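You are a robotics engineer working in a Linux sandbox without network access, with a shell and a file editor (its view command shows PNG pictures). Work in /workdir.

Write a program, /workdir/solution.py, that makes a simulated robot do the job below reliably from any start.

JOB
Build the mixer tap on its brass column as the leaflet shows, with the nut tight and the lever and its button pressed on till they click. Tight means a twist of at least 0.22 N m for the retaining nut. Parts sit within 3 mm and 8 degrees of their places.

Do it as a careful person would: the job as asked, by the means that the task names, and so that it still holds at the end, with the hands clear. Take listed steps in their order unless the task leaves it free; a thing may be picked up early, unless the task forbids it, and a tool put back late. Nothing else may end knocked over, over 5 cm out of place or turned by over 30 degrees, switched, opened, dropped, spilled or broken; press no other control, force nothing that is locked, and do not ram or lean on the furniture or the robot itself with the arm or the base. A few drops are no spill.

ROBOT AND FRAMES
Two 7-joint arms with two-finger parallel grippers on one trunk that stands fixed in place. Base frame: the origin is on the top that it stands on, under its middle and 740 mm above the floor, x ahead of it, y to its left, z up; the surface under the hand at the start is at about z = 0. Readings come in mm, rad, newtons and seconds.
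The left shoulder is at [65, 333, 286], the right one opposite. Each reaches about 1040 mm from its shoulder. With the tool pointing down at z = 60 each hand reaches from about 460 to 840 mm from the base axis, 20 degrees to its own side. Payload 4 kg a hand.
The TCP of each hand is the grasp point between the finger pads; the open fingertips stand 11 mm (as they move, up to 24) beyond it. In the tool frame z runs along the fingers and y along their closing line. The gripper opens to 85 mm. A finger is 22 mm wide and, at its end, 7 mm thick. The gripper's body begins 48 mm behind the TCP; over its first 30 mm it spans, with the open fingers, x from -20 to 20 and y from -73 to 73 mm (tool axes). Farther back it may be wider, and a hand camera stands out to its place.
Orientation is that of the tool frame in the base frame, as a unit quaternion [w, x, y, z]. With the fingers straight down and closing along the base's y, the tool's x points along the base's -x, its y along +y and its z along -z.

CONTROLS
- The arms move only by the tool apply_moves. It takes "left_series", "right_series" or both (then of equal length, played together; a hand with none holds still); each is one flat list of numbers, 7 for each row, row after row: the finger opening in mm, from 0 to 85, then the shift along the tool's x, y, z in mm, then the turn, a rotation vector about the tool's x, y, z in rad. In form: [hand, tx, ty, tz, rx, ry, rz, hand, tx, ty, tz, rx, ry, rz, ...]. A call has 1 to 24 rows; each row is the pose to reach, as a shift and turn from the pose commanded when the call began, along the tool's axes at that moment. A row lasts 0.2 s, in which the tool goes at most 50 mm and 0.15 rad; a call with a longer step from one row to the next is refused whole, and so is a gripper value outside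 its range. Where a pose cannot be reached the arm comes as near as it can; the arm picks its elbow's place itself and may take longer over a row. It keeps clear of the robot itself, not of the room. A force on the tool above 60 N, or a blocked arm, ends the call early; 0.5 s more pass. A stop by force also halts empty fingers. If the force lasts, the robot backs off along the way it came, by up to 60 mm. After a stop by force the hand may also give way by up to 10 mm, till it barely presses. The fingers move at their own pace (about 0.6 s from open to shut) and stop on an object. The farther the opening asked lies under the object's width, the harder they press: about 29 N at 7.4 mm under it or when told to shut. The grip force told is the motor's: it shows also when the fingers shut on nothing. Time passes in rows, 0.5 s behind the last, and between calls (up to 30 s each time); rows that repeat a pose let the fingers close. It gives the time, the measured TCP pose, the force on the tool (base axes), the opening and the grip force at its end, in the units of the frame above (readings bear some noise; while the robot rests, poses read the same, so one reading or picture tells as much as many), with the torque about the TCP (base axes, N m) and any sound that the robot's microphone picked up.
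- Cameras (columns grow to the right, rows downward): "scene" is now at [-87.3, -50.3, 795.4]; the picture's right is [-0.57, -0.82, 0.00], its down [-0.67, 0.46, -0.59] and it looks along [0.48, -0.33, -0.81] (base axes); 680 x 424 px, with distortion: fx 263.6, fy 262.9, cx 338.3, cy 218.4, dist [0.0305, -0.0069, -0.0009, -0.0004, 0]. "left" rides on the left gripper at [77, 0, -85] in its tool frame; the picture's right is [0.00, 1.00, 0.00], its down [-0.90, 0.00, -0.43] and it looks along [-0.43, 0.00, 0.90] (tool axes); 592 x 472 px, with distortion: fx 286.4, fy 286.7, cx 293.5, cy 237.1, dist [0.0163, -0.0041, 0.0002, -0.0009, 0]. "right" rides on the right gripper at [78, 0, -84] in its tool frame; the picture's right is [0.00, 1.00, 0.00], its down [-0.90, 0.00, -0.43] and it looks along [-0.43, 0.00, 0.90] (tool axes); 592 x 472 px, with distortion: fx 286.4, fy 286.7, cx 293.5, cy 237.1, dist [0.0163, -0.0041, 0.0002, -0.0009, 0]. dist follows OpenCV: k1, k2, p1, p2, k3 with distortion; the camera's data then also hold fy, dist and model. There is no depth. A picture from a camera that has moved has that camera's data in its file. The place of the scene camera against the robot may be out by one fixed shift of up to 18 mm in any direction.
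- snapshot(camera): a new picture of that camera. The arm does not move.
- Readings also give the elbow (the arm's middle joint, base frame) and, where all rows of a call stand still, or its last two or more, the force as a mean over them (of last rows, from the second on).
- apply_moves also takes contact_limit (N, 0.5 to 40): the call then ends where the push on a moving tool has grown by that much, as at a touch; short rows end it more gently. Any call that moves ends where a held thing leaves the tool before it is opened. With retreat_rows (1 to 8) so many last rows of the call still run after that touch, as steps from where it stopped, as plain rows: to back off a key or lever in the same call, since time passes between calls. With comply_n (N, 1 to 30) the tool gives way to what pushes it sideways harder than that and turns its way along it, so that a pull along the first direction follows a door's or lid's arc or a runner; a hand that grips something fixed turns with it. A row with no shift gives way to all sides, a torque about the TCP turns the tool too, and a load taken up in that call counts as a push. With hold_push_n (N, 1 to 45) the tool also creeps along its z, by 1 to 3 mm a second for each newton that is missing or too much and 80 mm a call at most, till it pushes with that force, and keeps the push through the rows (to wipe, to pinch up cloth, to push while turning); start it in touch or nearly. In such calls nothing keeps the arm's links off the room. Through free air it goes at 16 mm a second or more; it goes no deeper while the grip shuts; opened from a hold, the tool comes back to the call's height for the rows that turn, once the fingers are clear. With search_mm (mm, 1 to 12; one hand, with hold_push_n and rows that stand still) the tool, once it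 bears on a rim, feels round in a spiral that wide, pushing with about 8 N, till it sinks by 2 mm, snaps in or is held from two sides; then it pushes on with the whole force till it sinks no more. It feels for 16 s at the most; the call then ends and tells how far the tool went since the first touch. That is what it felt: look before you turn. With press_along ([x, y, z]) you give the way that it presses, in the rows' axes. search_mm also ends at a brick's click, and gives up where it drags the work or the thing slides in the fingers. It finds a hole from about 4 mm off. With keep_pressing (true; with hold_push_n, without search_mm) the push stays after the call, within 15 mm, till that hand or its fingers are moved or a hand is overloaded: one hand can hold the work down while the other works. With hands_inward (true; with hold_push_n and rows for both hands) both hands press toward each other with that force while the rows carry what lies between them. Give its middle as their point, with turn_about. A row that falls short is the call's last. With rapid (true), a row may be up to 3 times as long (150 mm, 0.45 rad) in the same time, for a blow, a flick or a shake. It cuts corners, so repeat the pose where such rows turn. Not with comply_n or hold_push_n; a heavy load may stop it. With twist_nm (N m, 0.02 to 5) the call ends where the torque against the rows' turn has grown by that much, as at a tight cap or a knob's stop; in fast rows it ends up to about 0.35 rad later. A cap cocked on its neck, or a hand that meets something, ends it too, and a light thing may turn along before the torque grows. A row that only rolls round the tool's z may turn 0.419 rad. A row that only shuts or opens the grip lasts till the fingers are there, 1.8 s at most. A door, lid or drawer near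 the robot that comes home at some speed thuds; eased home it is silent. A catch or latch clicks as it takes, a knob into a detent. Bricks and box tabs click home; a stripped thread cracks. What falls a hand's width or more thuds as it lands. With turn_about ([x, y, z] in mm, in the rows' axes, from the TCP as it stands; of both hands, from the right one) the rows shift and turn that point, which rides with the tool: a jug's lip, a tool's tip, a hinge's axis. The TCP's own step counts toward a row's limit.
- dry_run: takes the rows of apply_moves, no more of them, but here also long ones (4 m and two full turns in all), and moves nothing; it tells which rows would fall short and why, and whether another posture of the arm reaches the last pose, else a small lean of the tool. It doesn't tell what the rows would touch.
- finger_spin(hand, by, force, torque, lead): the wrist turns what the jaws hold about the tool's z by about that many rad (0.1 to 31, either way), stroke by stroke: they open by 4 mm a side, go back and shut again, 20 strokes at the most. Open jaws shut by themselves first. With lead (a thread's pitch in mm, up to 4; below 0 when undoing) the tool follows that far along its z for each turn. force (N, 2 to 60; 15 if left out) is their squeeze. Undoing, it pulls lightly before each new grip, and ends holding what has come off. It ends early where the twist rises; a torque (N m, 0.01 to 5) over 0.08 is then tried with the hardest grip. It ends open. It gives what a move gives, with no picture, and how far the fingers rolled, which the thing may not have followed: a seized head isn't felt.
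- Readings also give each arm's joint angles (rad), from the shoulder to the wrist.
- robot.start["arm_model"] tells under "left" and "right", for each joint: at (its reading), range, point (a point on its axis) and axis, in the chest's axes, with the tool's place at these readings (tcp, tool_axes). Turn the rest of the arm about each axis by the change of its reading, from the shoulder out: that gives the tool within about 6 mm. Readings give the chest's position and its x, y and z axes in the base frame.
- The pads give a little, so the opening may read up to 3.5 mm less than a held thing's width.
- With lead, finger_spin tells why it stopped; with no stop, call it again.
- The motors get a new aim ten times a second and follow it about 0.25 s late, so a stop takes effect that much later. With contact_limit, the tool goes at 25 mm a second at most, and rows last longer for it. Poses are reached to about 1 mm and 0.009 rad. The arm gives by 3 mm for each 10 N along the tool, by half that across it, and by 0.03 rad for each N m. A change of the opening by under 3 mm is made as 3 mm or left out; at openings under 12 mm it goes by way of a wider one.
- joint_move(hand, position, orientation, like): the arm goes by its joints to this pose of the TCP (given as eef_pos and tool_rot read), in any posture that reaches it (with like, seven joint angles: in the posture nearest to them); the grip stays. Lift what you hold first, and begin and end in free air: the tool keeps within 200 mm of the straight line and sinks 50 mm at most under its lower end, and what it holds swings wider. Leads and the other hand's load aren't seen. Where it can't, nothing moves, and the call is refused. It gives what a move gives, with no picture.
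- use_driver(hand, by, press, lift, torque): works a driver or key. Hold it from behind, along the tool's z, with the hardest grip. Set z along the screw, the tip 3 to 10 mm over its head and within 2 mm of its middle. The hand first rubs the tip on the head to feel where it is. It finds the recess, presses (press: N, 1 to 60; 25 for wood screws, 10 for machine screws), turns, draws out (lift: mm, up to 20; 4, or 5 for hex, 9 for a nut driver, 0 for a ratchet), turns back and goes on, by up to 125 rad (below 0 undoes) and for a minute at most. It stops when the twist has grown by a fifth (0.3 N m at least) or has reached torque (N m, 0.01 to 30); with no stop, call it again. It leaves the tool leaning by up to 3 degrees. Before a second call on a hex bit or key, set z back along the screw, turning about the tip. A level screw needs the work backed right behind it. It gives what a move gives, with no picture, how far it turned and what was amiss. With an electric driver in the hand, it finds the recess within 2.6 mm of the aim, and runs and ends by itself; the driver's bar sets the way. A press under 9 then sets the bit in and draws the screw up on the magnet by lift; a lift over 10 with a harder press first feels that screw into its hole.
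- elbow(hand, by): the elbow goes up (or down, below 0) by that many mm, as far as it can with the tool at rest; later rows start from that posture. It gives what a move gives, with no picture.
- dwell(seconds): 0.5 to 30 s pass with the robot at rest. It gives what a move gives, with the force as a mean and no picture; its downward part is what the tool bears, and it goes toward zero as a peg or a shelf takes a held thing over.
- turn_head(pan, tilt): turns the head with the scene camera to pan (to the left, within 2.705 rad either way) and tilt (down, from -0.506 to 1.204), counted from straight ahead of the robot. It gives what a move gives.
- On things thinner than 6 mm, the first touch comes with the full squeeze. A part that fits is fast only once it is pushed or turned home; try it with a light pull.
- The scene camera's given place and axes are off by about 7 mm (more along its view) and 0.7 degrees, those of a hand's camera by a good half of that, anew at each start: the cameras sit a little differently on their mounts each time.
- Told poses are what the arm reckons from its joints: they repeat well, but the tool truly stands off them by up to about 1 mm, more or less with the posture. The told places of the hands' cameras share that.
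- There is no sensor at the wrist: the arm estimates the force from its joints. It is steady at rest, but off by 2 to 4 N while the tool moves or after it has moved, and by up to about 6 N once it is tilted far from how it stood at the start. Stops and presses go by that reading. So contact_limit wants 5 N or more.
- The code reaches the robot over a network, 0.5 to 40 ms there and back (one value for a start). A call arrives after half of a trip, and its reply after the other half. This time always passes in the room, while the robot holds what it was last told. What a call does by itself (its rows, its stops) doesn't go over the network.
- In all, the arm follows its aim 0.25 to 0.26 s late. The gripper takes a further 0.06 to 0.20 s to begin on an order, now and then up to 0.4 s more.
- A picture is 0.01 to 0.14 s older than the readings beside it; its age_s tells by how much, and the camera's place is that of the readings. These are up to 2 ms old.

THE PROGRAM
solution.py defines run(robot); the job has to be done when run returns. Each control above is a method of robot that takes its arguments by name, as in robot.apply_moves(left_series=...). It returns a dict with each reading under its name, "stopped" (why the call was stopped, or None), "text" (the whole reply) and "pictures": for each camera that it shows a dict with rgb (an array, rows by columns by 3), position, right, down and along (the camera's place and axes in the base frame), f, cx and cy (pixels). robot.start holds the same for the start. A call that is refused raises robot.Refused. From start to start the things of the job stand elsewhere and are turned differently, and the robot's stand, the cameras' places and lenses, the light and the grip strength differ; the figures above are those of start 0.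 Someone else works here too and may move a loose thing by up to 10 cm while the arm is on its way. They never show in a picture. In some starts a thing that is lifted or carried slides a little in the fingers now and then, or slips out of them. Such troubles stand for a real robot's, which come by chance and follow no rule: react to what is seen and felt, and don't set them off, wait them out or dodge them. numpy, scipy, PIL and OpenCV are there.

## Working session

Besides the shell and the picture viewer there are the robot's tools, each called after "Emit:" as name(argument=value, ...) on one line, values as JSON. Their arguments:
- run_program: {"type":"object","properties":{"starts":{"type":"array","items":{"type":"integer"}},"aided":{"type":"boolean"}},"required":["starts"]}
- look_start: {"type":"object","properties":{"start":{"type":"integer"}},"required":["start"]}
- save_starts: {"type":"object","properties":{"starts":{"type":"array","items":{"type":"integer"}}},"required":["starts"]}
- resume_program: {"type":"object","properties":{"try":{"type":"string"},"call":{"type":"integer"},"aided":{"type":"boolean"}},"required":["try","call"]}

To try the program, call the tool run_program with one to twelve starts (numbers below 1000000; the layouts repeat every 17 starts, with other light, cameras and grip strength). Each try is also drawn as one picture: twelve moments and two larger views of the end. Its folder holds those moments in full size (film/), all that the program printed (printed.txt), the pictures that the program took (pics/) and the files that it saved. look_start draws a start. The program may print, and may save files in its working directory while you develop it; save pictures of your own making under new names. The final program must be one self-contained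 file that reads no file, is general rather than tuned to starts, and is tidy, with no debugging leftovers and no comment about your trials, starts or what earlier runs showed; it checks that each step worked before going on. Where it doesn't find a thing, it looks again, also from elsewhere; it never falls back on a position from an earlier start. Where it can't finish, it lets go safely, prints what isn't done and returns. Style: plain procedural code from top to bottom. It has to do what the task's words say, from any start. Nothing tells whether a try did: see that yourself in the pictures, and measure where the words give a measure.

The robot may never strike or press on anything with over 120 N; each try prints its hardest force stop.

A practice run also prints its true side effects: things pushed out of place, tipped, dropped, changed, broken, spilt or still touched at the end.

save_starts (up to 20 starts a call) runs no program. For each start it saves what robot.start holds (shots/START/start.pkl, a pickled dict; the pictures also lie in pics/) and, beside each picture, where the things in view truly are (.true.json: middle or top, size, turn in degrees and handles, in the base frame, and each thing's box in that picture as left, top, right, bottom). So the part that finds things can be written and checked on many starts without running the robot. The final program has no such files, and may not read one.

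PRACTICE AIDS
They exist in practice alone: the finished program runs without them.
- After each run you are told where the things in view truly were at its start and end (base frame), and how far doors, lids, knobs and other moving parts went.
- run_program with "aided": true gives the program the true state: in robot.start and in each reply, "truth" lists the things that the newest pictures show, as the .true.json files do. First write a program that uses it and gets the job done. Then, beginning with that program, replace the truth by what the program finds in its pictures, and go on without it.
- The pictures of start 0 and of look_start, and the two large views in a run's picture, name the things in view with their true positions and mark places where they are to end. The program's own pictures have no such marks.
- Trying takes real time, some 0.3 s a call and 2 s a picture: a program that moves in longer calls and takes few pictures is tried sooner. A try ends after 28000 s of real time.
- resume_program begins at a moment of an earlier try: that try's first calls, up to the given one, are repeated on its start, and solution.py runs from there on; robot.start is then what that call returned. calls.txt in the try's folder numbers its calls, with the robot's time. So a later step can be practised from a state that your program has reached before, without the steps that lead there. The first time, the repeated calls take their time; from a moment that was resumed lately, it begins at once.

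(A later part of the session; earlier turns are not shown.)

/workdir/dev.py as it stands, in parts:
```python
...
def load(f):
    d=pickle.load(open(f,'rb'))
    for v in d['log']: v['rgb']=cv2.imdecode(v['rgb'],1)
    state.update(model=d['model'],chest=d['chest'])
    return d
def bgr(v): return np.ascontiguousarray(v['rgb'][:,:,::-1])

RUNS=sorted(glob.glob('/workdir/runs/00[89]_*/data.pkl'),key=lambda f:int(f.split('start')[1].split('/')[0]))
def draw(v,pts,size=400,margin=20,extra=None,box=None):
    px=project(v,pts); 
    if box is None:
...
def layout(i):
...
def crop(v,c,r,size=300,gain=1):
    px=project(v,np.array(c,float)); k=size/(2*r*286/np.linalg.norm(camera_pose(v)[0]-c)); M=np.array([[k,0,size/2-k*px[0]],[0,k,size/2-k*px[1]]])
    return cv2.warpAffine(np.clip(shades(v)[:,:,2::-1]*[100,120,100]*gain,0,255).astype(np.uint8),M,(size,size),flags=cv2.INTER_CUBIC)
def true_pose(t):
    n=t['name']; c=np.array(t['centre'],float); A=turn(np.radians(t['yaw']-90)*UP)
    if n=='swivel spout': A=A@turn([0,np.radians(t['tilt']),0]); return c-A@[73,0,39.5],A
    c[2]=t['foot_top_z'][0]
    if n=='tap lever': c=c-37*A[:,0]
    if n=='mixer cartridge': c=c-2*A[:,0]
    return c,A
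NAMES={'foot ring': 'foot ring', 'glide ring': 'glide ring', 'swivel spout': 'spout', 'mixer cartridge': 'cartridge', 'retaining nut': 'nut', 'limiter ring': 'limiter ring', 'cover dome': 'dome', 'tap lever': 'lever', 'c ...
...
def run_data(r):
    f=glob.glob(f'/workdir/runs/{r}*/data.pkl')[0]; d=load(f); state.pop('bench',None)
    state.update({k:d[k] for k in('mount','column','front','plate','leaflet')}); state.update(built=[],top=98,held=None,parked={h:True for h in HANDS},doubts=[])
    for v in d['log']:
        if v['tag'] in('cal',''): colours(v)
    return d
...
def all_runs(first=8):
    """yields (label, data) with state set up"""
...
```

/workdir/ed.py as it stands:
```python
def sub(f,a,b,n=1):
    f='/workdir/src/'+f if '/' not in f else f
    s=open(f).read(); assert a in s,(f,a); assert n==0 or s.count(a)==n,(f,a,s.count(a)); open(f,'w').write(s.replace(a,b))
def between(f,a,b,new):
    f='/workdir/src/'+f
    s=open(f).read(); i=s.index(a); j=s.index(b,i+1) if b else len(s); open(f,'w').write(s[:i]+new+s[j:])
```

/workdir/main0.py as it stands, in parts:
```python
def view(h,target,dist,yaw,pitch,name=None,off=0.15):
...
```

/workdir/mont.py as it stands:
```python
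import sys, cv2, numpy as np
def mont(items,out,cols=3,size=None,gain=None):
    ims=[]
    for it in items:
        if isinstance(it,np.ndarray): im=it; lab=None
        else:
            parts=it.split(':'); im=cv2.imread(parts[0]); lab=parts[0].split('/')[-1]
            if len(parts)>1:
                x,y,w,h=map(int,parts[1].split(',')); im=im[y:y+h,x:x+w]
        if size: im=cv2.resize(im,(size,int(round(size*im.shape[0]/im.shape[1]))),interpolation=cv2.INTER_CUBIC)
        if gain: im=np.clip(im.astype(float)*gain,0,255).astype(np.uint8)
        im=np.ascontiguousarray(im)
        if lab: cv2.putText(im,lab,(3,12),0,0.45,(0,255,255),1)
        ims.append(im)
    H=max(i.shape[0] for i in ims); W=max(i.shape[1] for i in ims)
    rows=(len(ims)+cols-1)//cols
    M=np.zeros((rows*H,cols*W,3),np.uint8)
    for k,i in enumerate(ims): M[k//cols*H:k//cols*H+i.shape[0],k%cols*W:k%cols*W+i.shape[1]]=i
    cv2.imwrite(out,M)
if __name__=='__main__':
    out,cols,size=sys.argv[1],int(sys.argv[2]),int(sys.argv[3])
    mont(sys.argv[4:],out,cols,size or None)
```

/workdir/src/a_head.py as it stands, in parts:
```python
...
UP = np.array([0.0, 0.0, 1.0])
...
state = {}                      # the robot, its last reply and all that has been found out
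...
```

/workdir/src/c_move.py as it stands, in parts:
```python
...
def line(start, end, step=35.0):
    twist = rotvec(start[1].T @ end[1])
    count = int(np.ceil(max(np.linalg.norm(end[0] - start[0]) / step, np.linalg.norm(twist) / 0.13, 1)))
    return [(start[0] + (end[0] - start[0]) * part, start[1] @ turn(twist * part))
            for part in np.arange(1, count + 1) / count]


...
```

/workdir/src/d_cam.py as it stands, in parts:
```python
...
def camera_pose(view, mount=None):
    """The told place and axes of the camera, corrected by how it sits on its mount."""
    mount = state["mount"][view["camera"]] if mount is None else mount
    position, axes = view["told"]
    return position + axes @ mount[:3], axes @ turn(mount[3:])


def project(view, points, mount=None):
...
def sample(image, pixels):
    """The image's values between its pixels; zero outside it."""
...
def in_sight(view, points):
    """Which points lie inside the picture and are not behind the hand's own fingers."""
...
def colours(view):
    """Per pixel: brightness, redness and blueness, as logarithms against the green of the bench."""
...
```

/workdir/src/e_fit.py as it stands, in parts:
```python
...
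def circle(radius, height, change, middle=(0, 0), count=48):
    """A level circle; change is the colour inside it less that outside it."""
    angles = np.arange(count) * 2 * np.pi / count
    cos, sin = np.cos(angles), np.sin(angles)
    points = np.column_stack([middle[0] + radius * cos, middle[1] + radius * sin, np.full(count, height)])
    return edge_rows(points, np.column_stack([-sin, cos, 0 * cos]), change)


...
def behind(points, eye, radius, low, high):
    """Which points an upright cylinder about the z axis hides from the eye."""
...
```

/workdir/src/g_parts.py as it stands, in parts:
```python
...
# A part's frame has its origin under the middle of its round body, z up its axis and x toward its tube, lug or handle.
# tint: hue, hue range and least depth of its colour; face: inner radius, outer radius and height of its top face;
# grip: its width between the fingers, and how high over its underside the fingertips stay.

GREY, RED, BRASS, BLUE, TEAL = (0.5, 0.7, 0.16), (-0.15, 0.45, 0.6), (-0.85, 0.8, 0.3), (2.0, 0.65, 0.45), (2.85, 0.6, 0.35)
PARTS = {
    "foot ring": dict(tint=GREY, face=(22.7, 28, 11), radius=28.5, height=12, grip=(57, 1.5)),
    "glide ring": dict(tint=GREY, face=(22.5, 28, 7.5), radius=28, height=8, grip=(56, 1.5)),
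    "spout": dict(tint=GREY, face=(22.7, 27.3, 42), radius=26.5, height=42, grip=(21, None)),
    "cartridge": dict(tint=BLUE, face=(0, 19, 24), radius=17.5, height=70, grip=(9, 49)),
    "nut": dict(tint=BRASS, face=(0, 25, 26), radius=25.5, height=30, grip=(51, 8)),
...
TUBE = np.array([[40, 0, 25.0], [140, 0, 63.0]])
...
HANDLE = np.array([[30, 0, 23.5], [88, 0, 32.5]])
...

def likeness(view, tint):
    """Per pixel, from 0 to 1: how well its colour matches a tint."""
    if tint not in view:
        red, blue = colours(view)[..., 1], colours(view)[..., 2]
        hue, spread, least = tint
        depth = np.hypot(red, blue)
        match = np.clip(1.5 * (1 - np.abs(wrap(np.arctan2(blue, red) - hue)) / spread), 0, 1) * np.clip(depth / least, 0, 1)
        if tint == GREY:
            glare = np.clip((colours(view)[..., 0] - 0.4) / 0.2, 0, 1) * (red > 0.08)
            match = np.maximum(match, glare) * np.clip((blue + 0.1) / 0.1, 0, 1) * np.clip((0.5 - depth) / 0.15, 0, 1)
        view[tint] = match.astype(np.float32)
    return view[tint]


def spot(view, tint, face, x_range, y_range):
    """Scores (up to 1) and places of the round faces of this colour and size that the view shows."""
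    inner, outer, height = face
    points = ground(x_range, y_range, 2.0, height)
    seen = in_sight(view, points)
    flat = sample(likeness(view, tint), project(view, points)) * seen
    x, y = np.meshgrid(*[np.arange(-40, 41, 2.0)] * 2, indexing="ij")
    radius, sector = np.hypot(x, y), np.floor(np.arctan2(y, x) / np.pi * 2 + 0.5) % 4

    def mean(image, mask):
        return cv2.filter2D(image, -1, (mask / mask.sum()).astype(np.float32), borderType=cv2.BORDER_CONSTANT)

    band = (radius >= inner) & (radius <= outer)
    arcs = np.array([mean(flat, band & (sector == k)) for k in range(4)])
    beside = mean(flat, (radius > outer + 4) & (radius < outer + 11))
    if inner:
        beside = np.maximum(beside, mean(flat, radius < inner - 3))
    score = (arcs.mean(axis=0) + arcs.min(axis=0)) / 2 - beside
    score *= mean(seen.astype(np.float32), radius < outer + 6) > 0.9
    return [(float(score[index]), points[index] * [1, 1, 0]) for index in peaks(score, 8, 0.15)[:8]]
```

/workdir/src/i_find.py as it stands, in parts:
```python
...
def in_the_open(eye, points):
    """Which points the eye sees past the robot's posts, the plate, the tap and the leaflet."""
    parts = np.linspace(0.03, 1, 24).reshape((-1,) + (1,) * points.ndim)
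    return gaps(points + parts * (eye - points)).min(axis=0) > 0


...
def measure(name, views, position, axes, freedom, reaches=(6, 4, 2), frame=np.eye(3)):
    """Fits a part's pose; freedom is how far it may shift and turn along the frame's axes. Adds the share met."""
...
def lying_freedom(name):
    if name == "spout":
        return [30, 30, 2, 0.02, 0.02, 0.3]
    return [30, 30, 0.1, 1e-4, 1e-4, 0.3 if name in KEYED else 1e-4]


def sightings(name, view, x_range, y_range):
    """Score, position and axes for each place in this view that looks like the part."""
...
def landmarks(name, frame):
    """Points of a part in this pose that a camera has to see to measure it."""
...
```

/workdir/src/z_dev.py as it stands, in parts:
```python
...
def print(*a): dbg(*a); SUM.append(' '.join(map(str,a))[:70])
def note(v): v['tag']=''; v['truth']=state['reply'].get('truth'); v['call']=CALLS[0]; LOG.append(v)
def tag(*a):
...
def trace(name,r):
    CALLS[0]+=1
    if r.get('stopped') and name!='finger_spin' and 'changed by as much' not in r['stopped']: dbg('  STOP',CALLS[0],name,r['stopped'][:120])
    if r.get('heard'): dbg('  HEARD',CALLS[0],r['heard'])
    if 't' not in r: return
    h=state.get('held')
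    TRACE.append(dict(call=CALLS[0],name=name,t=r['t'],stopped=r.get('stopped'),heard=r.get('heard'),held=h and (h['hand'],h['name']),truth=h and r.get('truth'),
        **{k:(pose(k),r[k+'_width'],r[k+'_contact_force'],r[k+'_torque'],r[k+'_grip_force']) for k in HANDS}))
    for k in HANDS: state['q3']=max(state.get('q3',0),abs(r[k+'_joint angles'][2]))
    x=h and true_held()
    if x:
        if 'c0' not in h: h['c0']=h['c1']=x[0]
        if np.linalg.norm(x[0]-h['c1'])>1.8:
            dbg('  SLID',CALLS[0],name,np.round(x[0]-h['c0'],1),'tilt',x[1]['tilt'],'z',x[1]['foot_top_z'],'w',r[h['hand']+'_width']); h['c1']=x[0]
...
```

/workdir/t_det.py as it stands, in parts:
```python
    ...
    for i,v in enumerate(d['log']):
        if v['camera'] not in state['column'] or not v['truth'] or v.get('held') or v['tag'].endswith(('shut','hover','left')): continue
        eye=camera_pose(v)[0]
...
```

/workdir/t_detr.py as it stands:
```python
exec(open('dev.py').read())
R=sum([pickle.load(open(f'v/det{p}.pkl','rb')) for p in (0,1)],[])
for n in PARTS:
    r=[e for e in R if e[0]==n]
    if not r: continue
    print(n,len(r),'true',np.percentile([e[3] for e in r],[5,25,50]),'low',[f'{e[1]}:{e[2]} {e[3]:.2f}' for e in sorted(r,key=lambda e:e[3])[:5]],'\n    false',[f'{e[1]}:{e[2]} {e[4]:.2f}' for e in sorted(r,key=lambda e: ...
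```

```bash
cd /workdir && sed -i "s/not v\['truth'\] or v.get/not v.get('truth') or v.get/" t_det.py && export OMP_NUM_THREADS=1 OPENBLAS_NUM_THREADS=1 && time (python3 t_det.py 0 & python3 t_det.py 1; wait); python3 t_detr.py
```

```text
foot ring 34 true [0.36 0.53 0.7 ] low ['25_108:31 0.33', '25_110:28 0.34', '23_7:26 0.38', '24_12:31 0.39', '25_100:23 0.44'] 
    false ['25_107:23 0.21', 'L1:34 0.03', 'L0:30 0.00'] err [1.02 2.49] yaw [0. 0. 0.]
glide ring 70 true [0.67 0.79 0.86] low ['24_5:29 0.47', '24_5:21 0.47', '25_111:47 0.53', '25_110:26 0.65', '25_110:56 0.69'] 
    false ['L0:23 0.00', 'L0:25 0.00', 'L2:24 0.00'] err [1.13 2.22] yaw [0. 0. 0.]
spout 36 true [0.36 0.46 0.55] low ['L8:29 0.33', 'L4:41 0.34', '25_110:44 0.36', 'L8:30 0.42', 'L1:33 0.43'] 
    false ['25_110:44 0.14', 'L10:31 0.12', 'L16:40 0.11'] err [1.51 3.56] yaw [0.01 0.03 0.04]
cartridge 53 true [0.   0.26 0.41] low ['L0:16 0.00', 'L6:6 0.00', 'L6:32 0.00', 'L12:27 0.00', 'L14:29 0.00'] 
    false ['L6:32 0.06', 'L6:6 0.02', 'L3:20 0.01'] err [1.35 6.95] yaw [0.03 1.79 3.02]
nut 29 true [0.03 0.65 0.74] low ['25_103:13 0.00', '24_5:45 0.02', '25_103:68 0.04', '25_111:60 0.49', '25_103:81 0.52'] 
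    false ['L11:4 0.10', 'L1:7 0.08', 'L1:11 0.08'] err [1.54 2.9 ] yaw [0. 0. 0.]
limiter ring 24 true [0.6  0.83 0.88] low ['L6:37 0.20', '25_101:78 0.57', 'L4:38 0.77', 'L1:40 0.78', 'L13:31 0.80'] 
    false ['L0:34 0.00', 'L2:38 0.00', 'L4:38 0.00'] err [1.14 2.35] yaw [0. 0. 0.]
dome 30 true [0.5  0.68 0.75] low ['23_7:3 0.42', 'L3:24 0.48', 'L10:18 0.52', 'L4:33 0.63', 'L4:7 0.63'] 
    false ['L8:21 0.44', 'L7:30 0.44', 'L3:24 0.41'] err [1.51 2.64] yaw [0. 0. 0.]
lever 39 true [0.32 0.58 0.68] low ['L15:28 0.07', '25_101:113 0.22', 'L3:18 0.33', 'L7:26 0.38', 'L9:20 0.47'] 
    false ['25_102:3 0.16', 'L0:4 0.15', 'L13:7 0.14'] err [1.49 2.29] yaw [0.01 0.02 0.22]
button 53 true [0.51 0.64 0.81] low ['24_5:4 0.20', '23_5:4 0.22', 'L3:24 0.50', '25_108:13 0.51', '24_12:27 0.52'] 
    false ['L16:4 0.27', 'L16:12 0.26', 'L9:5 0.22'] err [1.2  2.31] yaw [0. 0. 0.]
real	0m44.730s
user	1m19.510s
sys	0m1.675s
```

```bash
cd /workdir && python3 - <<'E'
exec(open('dev.py').read())
d=run_data('025_start111'); v=d['log'][68]; print(camera_pose(v)[0],[t for t in v['truth'] if 'nut' in t['name']], v['bench'] if 'bench' in v else colours(v) is None, v['bench'])
print([(round(s,2),p) for s,p,_ in sightings('nut',v,(20,340),(-900,-580))])
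ims=[]
def add(d,i,n):
    v=d['log'][i]; t=[t for t in v['truth'] if NAMES.get(t['name'])==n][0]; c=np.array(t['centre'])
    im=crop(v,c,60 if n=='lever' else 45,220); px=project(v,c); r=int(45*286/np.linalg.norm(camera_pose(v)[0]-c))
    lk=likeness(v,PARTS[n]['tint']); k=220/(2*r)*(45/60 if n=='lever' else 1); M=np.array([[k,0,110-k*px[0]],[0,k,110-k*px[1]]])
    ims.append(np.vstack([im,cv2.cvtColor((cv2.warpAffine(lk,M,(220,220))*255).astype(np.uint8),8)]))
add(d,68,'nut')
for r,i,n in (('025_start103',13,'nut'),('024_start5',45,'nut'),('025_start103',68,'nut'),('025_start101',113,'lever'),('024_start5',4,'button'),('025_start108',31,'foot ring')): add(run_data(r),i,n)
for l,i,n in ((0,16,'cartridge'),(6,32,'cartridge'),(12,27,'cartridge'),(14,29,'cartridge'),(6,37,'limiter ring'),(15,28,'lever'),(3,18,'lever')): add(layout(l),i,n)
mont(ims,'v/a.png',7,220)
E
```

```text
[ 179.12 -741.08  202.95] [] False [ 4.47 -0.11 -0.33]
[(0.03, array([ 176.59, -739.89,   -0.  ])), (0.02, array([ 304.73, -609.87,   -0.  ]))]Traceback (most recent call last):
  File "<stdin>", line 10, in <module>
  File "<stdin>", line 6, in add
IndexError: list index out of range
```

View /workdir/v/a.png

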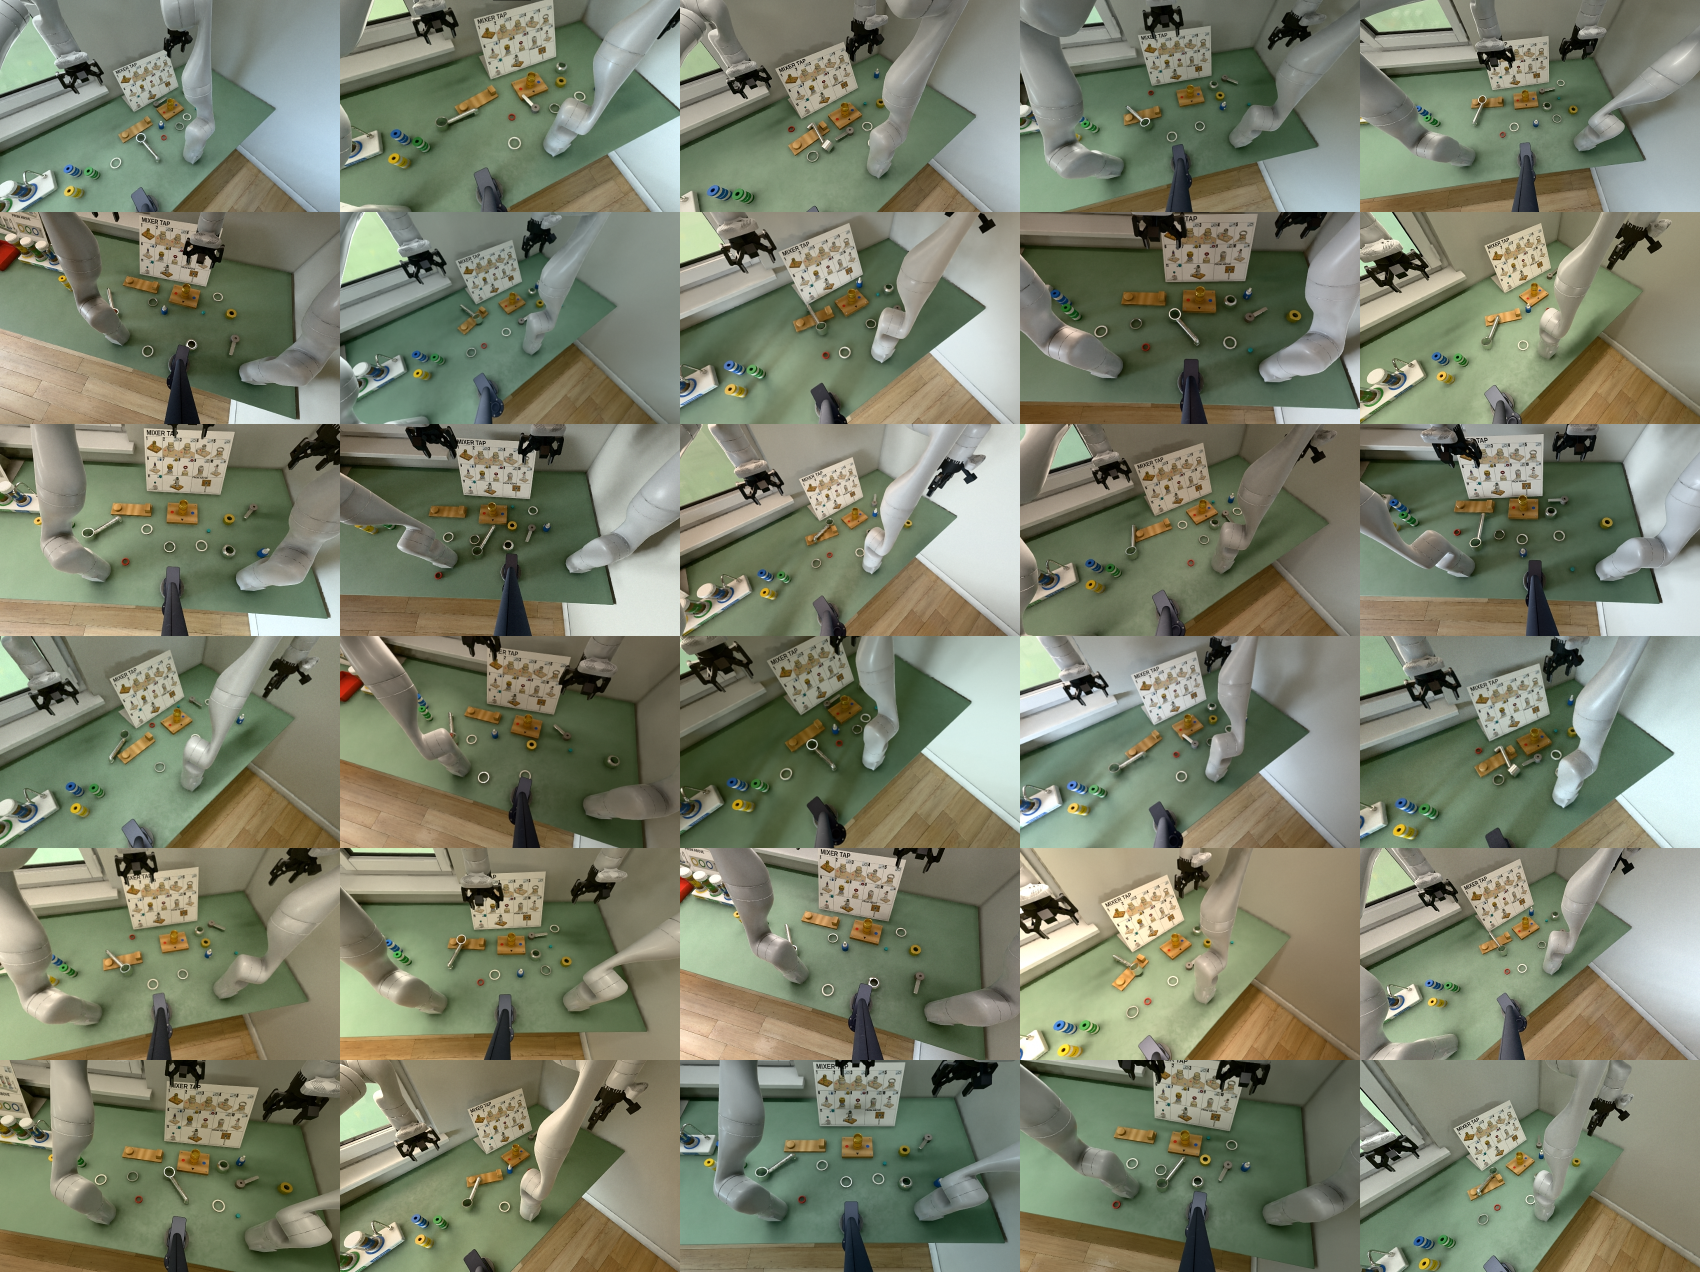

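```bash
cd /workdir && python3 - <<'E'
exec(open('/workdir/ed.py').read())
sub('/workdir/dev.py','''    state.update(model=d['model'],chest=d['chest'])
    return d
''','''    state.update(model=d['model'],chest=d['chest'])
    L=d['log']
    for a,b in zip(L,L[1:]):
        if a.get('truth') is not None and b.get('truth'):
            a['truth']=a['truth']+[t for t in b['truth'] if t['foot_top_z'][0]<10 and not any(u['name']==t['name'] and (t['name']!='glide ring' or np.linalg.norm(np.subtract(u['centre'],t['centre']))<30) for u in a['truth'])]
    return d
''')
sub('z_dev.py',"v['truth']=state['reply'].get('truth');","v['truth']=state.get('snap truth') or state['reply'].get('truth');")
sub('z_dev.py',"    if 't' not in r: return\n","    if name=='snapshot': state['snap truth']=r.get('truth')\n    if 't' not in r: return\n")
E
cat >> dev.py <<'E'
def lk_crop(d,i,n,size=220):
    v=d['log'][i]; eye=camera_pose(v)[0]; t=min([t for t in v['truth'] if NAMES.get(t['name'])==n],key=lambda t:np.hypot(*(t['centre']-eye)[:2])); c=np.array(t['centre'])
    R={'lever':65,'spout':115,'button':25,'cartridge':38,'limiter ring':30}.get(n,45)
    im=crop(v,c,R,size); px=project(v,c); r=R*286/np.linalg.norm(eye-c); k=size/(2*r); M=np.array([[k,0,size/2-k*px[0]],[0,k,size/2-k*px[1]]])
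    return np.vstack([im,cv2.cvtColor((cv2.warpAffine(likeness(v,PARTS[n]['tint']),M,(size,size))*255).astype(np.uint8),8)])
def get(lab):
    return layout(int(lab[1:])) if lab[0]=='L' else run_data('0%s_start%s'%tuple(lab.split('_')))
E
cat > t_lk.py <<'E'
exec(open('dev.py').read())
# usage: t_lk.py part lab:i ...
ims=[]; n=None
for a in sys.argv[1:]:
    if ':' not in a: n=[p for p in PARTS if p.startswith(a)][0]; continue
    lab,i=a.split(':'); ims.append(lk_crop(get(lab),int(i),n,180))
mont(ims,'v/a.png',8,180)
E
export OMP_NUM_THREADS=1 OPENBLAS_NUM_THREADS=1 && (python3 t_det.py 0 & python3 t_det.py 1; wait); python3 t_detr.py
```

```text
foot ring 34 true [0.36 0.53 0.7 ] low ['25_108:31 0.33', '25_110:28 0.34', '23_7:26 0.38', '24_12:31 0.39', '25_100:23 0.44'] 
    false ['25_107:23 0.21', 'L1:34 0.03', 'L0:30 0.00'] err [1.02 2.49] yaw [0. 0. 0.]
glide ring 76 true [0.67 0.79 0.86] low ['24_5:29 0.47', '24_5:21 0.47', '25_111:47 0.53', '25_110:26 0.65', 'L14:14 0.68'] 
    false ['L9:18 0.10', 'L0:23 0.00', 'L0:25 0.00'] err [1.18 2.15] yaw [0. 0. 0.]
spout 36 true [0.36 0.46 0.55] low ['L8:29 0.33', 'L4:41 0.34', '25_110:44 0.36', 'L8:30 0.42', 'L1:33 0.43'] 
    false ['25_110:44 0.14', 'L10:31 0.12', 'L16:40 0.11'] err [1.51 3.56] yaw [0.01 0.03 0.04]
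cartridge 53 true [0.   0.26 0.41] low ['L0:16 0.00', 'L6:6 0.00', 'L6:32 0.00', 'L12:27 0.00', 'L14:29 0.00'] 
    false ['L6:32 0.06', 'L6:6 0.02', 'L3:20 0.01'] err [1.35 6.95] yaw [0.03 1.79 3.02]
nut 34 true [0.03 0.57 0.72] low ['25_103:13 0.00', '24_5:45 0.02', '25_111:84 0.04', '25_103:68 0.04', '25_111:68 0.47'] 
    false ['L11:4 0.10', 'L1:7 0.08', 'L1:11 0.08'] err [1.48 3.47] yaw [0. 0. 0.]
limiter ring 25 true [0.32 0.83 0.88] low ['L6:37 0.20', 'L6:36 0.26', '25_101:78 0.57', 'L4:38 0.77', 'L1:40 0.78'] 
    false ['L0:34 0.00', 'L2:38 0.00', 'L4:38 0.00'] err [1.13 2.35] yaw [0. 0. 0.]
dome 31 true [0.45 0.68 0.75] low ['L9:14 0.00', '23_7:3 0.42', 'L3:24 0.48', 'L10:18 0.52', 'L4:33 0.63'] 
    false ['L9:14 0.77', 'L8:21 0.44', 'L7:30 0.44'] err [1.45 2.64] yaw [0. 0. 0.]
lever 39 true [0.32 0.58 0.68] low ['L15:28 0.07', '25_101:113 0.22', 'L3:18 0.33', 'L7:26 0.38', 'L9:20 0.47'] 
    false ['25_102:3 0.16', 'L0:4 0.15', 'L13:7 0.14'] err [1.49 2.29] yaw [0.01 0.02 0.22]
button 54 true [0.51 0.64 0.81] low ['24_5:4 0.20', '23_5:4 0.22', 'L3:24 0.50', '25_108:13 0.51', '24_12:27 0.52'] 
    false ['L16:4 0.27', 'L16:12 0.26', 'L9:5 0.22'] err [1.22 2.31] yaw [0. 0. 0.]
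```

```bash
cd /workdir && python3 t_lk.py nut 25_103:13 24_5:45 25_111:84 25_103:68 25_111:68 lever L15:28 25_101:113 L3:18 cart L0:16 L6:32 L12:27 L14:29 lim L6:37 foot 25_108:31 25_110:28 but 24_5:4 && echo drawn
```

```text
drawn
```

View /workdir/v/a.png

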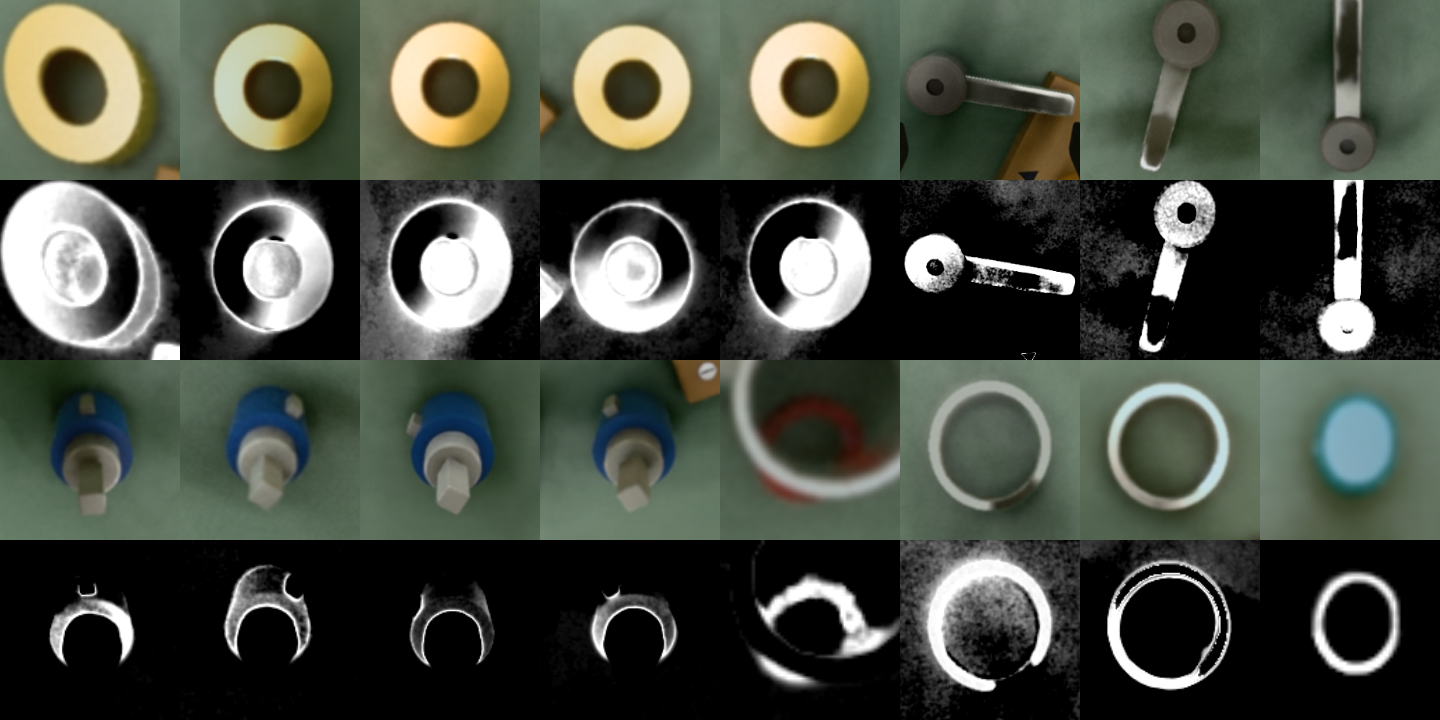

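```bash
cd /workdir && cat > t_pix.py <<'E'
exec(open('dev.py').read())
part=int(sys.argv[1]); rng=np.random.default_rng(0)
S={}
def ring(r0,r1,z,n=30):
    a=rng.uniform(0,6.3,n); r=rng.uniform(r0,r1,n); return np.column_stack([r*np.cos(a),r*np.sin(a),np.full(n,z)])
for k,(lab,d) in enumerate(all_runs()):
    if k%2!=part: continue
    for i,v in enumerate(d['log']):
        if v['camera'] not in state['column'] or not v.get('truth') or v.get('held') or v['tag'].endswith(('shut','left')): continue
        eye=camera_pose(v)[0]; C=colours(v)
        state['built']=['spout'] if any(t['name']=='swivel spout' and abs(t['centre'][2]-78)<5 for t in v['truth']) else []
        for t in v['truth']:
            n=NAMES.get(t['name'])
            if not n or t['foot_top_z'][0]>10 or t['tilt']>30: continue
            p,A=true_pose(t)
            if np.linalg.norm(p-eye)>480: continue
            L=landmarks(n,(p,A))
            if not in_sight(v,L).all() or in_the_open(eye,L).mean()<0.9: continue
            p,A,met=measure(n,[v],p,A,lying_freedom(n),(4,2))
            if met<0.4 and n not in('nut','cartridge'): continue
            P={'foot ring':ring(24.5,26,11),'glide ring':ring(24.5,26.3,7.5),'spout':np.vstack([np.linspace(*TUBE,20)+rng.uniform(-5,5,(20,1))*[0,1,0],ring(24.7,25.3,42,10)]),'cartridge':ring(14.5,16,35.5),
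               'nut':ring(15,23,29.5),'limiter ring':ring(13.8,15,8),'dome':ring(20.5,24.5,42),'lever':np.vstack([ring(8,18,28,15),np.linspace(*HANDLE,15)]),'button':ring(0,6.5,13.5)}[n]
            if n=='cartridge': P=P[~behind(P,A.T@(eye-p),13,35,70)]
            if len(P): S.setdefault(n,[]).append(sample(C,project(v,p+P@A.T)))
            if n in('glide ring','button','nut'):
                R=PARTS[n]['radius']; P=ring(R+5,R+14,0,15); P=P[~behind(P,eye-p,R+4,0,PARTS[n]['height']+3)]; P=p+P
                P=P[in_sight(v,P)]
                if len(P): S.setdefault('bench',[]).append(sample(C,project(v,P)))
        if v['tag']=='cal':
            P=state['plate']+np.column_stack([rng.choice([-1,1],20)*rng.uniform(22,40,20),rng.choice([-1,1],20)*rng.uniform(35,62,20),np.full(20,20)]); P=P[in_sight(v,P)&in_the_open(eye,P+UP)]
            if len(P): S.setdefault('wood',[]).append(sample(C,project(v,P)))
pickle.dump({k:np.vstack(x) for k,x in S.items()},open(f'v/pix{part}.pkl','wb'))
E
export OMP_NUM_THREADS=1 OPENBLAS_NUM_THREADS=1 && (python3 t_pix.py 0 & python3 t_pix.py 1; wait); python3 - <<'E'
exec(open('dev.py').read())
S=[pickle.load(open(f'v/pix{p}.pkl','rb')) for p in (0,1)]; S={k:np.vstack([s[k] for s in S]) for k in S[0]}
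ims=[]
for k,X in S.items():
    im=np.full((330,330,3),255,np.uint8); sc=70 if k in('cartridge','nut','limiter ring','button','wood') else 250
    for g in np.arange(-2,2.1,0.5 if sc<100 else 0.2): cv2.line(im,(int(165+g*sc),0),(int(165+g*sc),330),(0,0,0) if abs(g)<.01 else (220,220,220)); cv2.line(im,(0,int(165-g*sc)),(330,int(165-g*sc)),(0,0,0) if abs(g)<.01 else (220,220,220))
    X=X[np.random.permutation(len(X))[:5000]]
    col=cv2.applyColorMap(np.clip((X[:,0]+1.2)/2.4*255,0,255).astype(np.uint8)[:,None],cv2.COLORMAP_JET)[:,0]
    for x,c in zip(X,col): cv2.circle(im,(int(165+x[1]*sc),int(165-x[2]*sc)),1,tuple(int(u) for u in c),-1)
    cv2.putText(im,f"{k} grid {0.5 if sc<100 else 0.2}",(3,15),0,0.5,(0,0,0),1); ims.append(im)
mont(ims,'v/a.png',4,330); print({k:len(x) for k,x in S.items()})
E
```

```text
{'lever': 6150, 'button': 10620, 'bench': 11452, 'wood': 5850, 'glide ring': 14460, 'nut': 6270, 'dome': 7200, 'foot ring': 6930, 'cartridge': 4227, 'limiter ring': 5250, 'spout': 3450}
```

View /workdir/v/a.png

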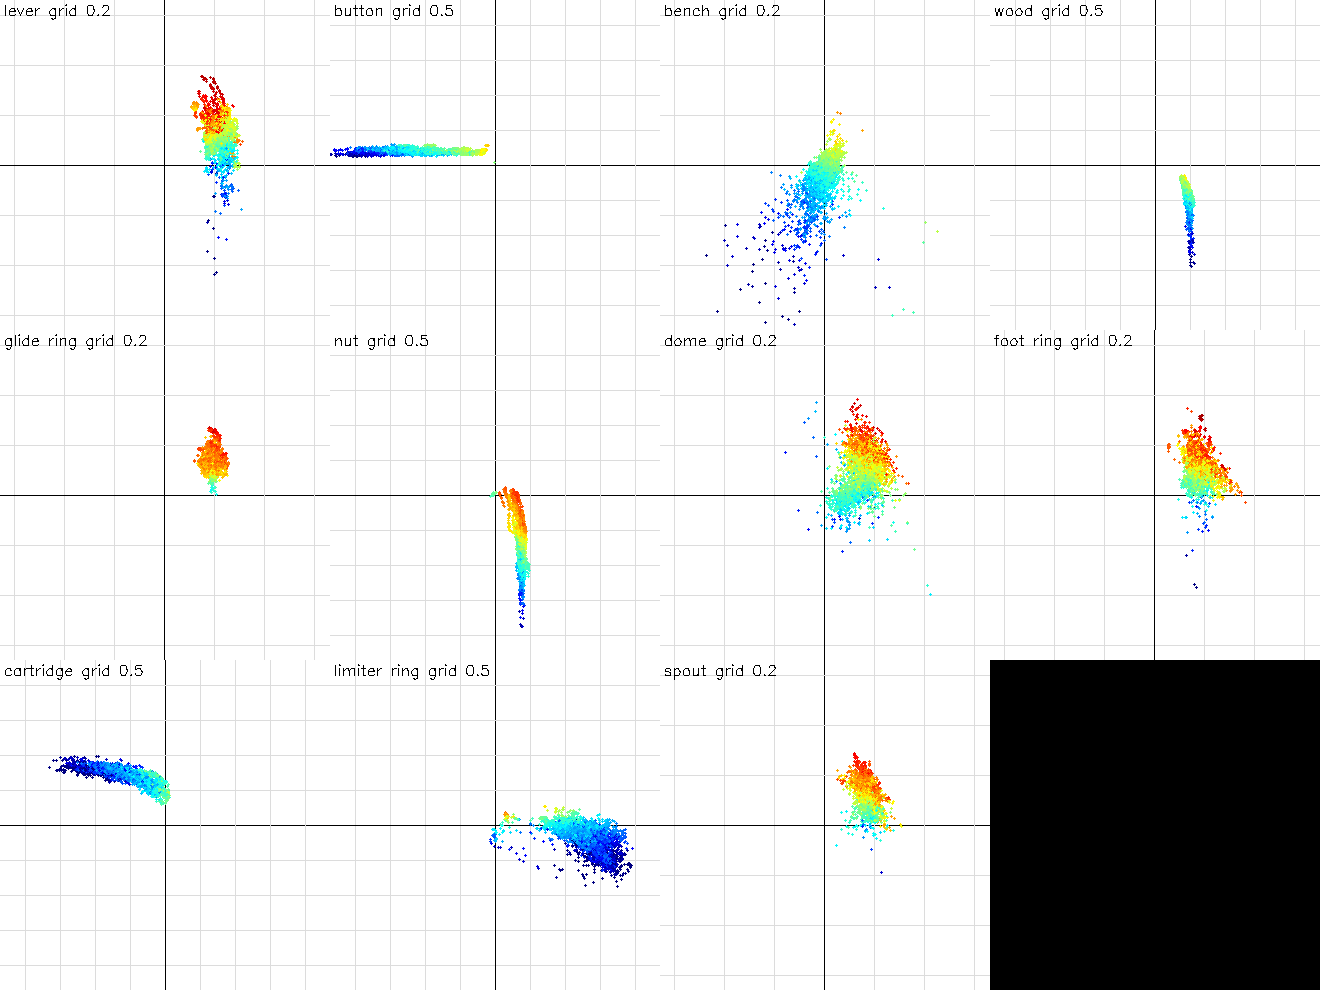

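```bash
cd /workdir && python3 - <<'E'
exec(open('/workdir/ed.py').read())
between('g_parts.py','def likeness','def spot(','''def likeness(view, tint):
    """Per pixel, from 0 to 1: how well its colour matches a tint."""
    if tint not in view:
        light, red, blue = colours(view).transpose(2, 0, 1)
        inside = [np.minimum(value - low, high - value) / blur + 0.5
                  for value, (low, high), blur in zip((red, blue - 0.2 * light), tint, (0.08, 0.12))]
        view[tint] = np.clip(inside, 0, 1).prod(axis=0).astype(np.float32)
    return view[tint]


''')
between('g_parts.py','GREY, RED, BRASS','PARTS = {','''GREY, BRASS, RED = ((0.1, 0.38), (-0.17, 0.3)), ((0.11, 0.48), (-3, -0.06)), ((0.62, 3), (-1, 0.6))
BLUE, TEAL = ((-3, 0.15), (0.38, 2)), ((-3, -0.13), (0.03, 0.6))
''')
sub('g_parts.py','# tint: hue, hue range and least depth of its colour;','# tint: the ranges of its redness and blueness;')
sub('/workdir/t_detr.py',"R=sum(","lim=float(sys.argv[1]) if sys.argv[1:] else 9\nR=sum(")
sub('/workdir/t_detr.py',"if e[0]==n]","if e[0]==n and e[7]<lim]")
E
export OMP_NUM_THREADS=1 OPENBLAS_NUM_THREADS=1 && (python3 t_det.py 0 & python3 t_det.py 1; wait); python3 t_detr.py; python3 t_detr.py 0.2 | grep -A1 "^cart"; cat t_survey.py
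```

```text
foot ring 34 true [0.58 0.69 0.8 ] low ['25_110:28 0.34', '23_9:18 0.56', '23_7:26 0.59', '25_100:23 0.62', '25_111:22 0.64'] 
    false ['25_107:23 0.27', 'L1:34 0.03', '25_103:28 0.02'] err [1.01 2.49] yaw [0. 0. 0.]
glide ring 76 true [0.77 0.93 0.96] low ['25_110:26 0.67', 'L14:14 0.72', '25_110:56 0.72', '25_111:47 0.75', '25_110:36 0.78'] 
    false ['L9:18 0.10', 'L11:36 0.06', 'L0:23 0.00'] err [1.18 2.15] yaw [0. 0. 0.]
spout 36 true [0.41 0.53 0.58] low ['L8:29 0.32', 'L4:41 0.41', 'L8:30 0.41', 'L6:36 0.44', 'L13:33 0.49'] 
    false ['24_12:39 0.16', '25_111:38 0.15', '25_110:44 0.15'] err [1.53 3.56] yaw [0.01 0.03 0.07]
cartridge 53 true [0.   0.   0.42] low ['L2:30 0.00', 'L6:6 0.00', 'L10:5 0.00', 'L10:6 0.00', 'L14:7 0.00'] 
    false ['L5:17 0.07', 'L6:6 0.06', 'L2:30 0.06'] err [1.35 7.37] yaw [0.02 2.7  2.88]
nut 34 true [0.67 0.74 0.79] low ['L4:22 0.58', '25_111:60 0.62', 'L11:4 0.69', '25_100:4 0.70', 'L1:7 0.70'] 
    false ['L1:11 0.08', 'L1:7 0.07', 'L11:4 0.07'] err [1.43 2.34] yaw [0. 0. 0.]
limiter ring 25 true [0.38 0.92 0.96] low ['L6:37 0.19', 'L6:36 0.31', '25_101:78 0.66', 'L3:30 0.85', 'L1:40 0.89'] 
    false ['L0:34 0.00', 'L2:38 0.00', 'L4:38 0.00'] err [1.13 2.35] yaw [0. 0. 0.]
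dome 31 true [0.51 0.66 0.79] low ['L9:14 0.00', '23_7:3 0.49', 'L4:33 0.54', 'L4:7 0.59', 'L7:30 0.59'] 
    false ['L9:14 0.96', 'L7:30 0.47', 'L8:21 0.45'] err [1.45 2.64] yaw [0. 0. 0.]
lever 39 true [0.51 0.71 0.77] low ['L2:32 0.46', 'L7:26 0.50', 'L6:23 0.51', 'L3:18 0.60', 'L0:27 0.63'] 
    false ['L0:4 0.37', '25_102:3 0.36', 'L3:18 0.14'] err [1.48 2.24] yaw [0.01 0.04 0.27]
button 54 true [0.54 0.67 0.85] low ['25_108:13 0.52', 'L3:24 0.52', '25_108:3 0.54', '24_12:27 0.54', '23_5:4 0.54'] 
    false ['L10:17 0.12', 'L10:21 0.11', 'L14:22 0.10'] err [1.2  2.31] yaw [0. 0. 0.]
cartridge 21 true [0.46 0.55 0.61] low ['L13:27 0.45', 'L3:20 0.46', '25_103:60 0.51', 'L12:26 0.53', 'L15:17 0.53'] 
    false ['L3:20 0.01', 'L10:23 0.00', 'L0:15 0.00'] err [1.35 1.88] yaw [0.02 0.05 0.06]
exec(open('dev.py').read())
import copy
for i in map(int,sys.argv[1:]):
    d=layout(i); state['column']={h:c for h,c in state['column'].items() if np.hypot(*(c-shoulder(h))[:2])<620}
    base=[v for v in d['log'] if v['tag']=='cal'][0]; cur={h:(shoulder(h)*[1,1,0]+[330,0,330],down(0)) for h in HANDS}; out=[]
    pose=lambda h:cur[h]
    def look_from(hand,tool):
        for p,A in [tool]:
            cur[hand]=(p,A); q=posture(hand,p,A); out.append(f"{hand[0]}{p.round().astype(int)}")
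            C=A@turn([0,-CAMERA_TILT,0])@np.array([[0,-1,0],[1,0,0],[0,0,1.]])
            return dict(camera=hand,rgb=base['rgb'],told=(p+A@CAMERA_PLACE,C),lens=base['lens'],dist=base['dist'],tool=(p,A),width=85)
    t0=time.time(); survey(320); sl=[]
    for name,ts in d['truth'].items():
        if name in NAMES:
            for t in ts:
                p=true_pose(t)[0]; s=[np.degrees(np.arctan2(np.hypot(*(camera_pose(v)[0]-p)[:2]),camera_pose(v)[0][2])) for v in state['views'] if in_sight(v,p+circle(40,10,LIGHTER)[:,:3]).all() and in_the_open(camera_pose(v)[0],p+UP*22)]
                if min(s,default=99)>40: sl.append((name,round(min(s,default=99))))
    print(i,' '.join(out),sl,f"{time.time()-t0:.0f}s")
```

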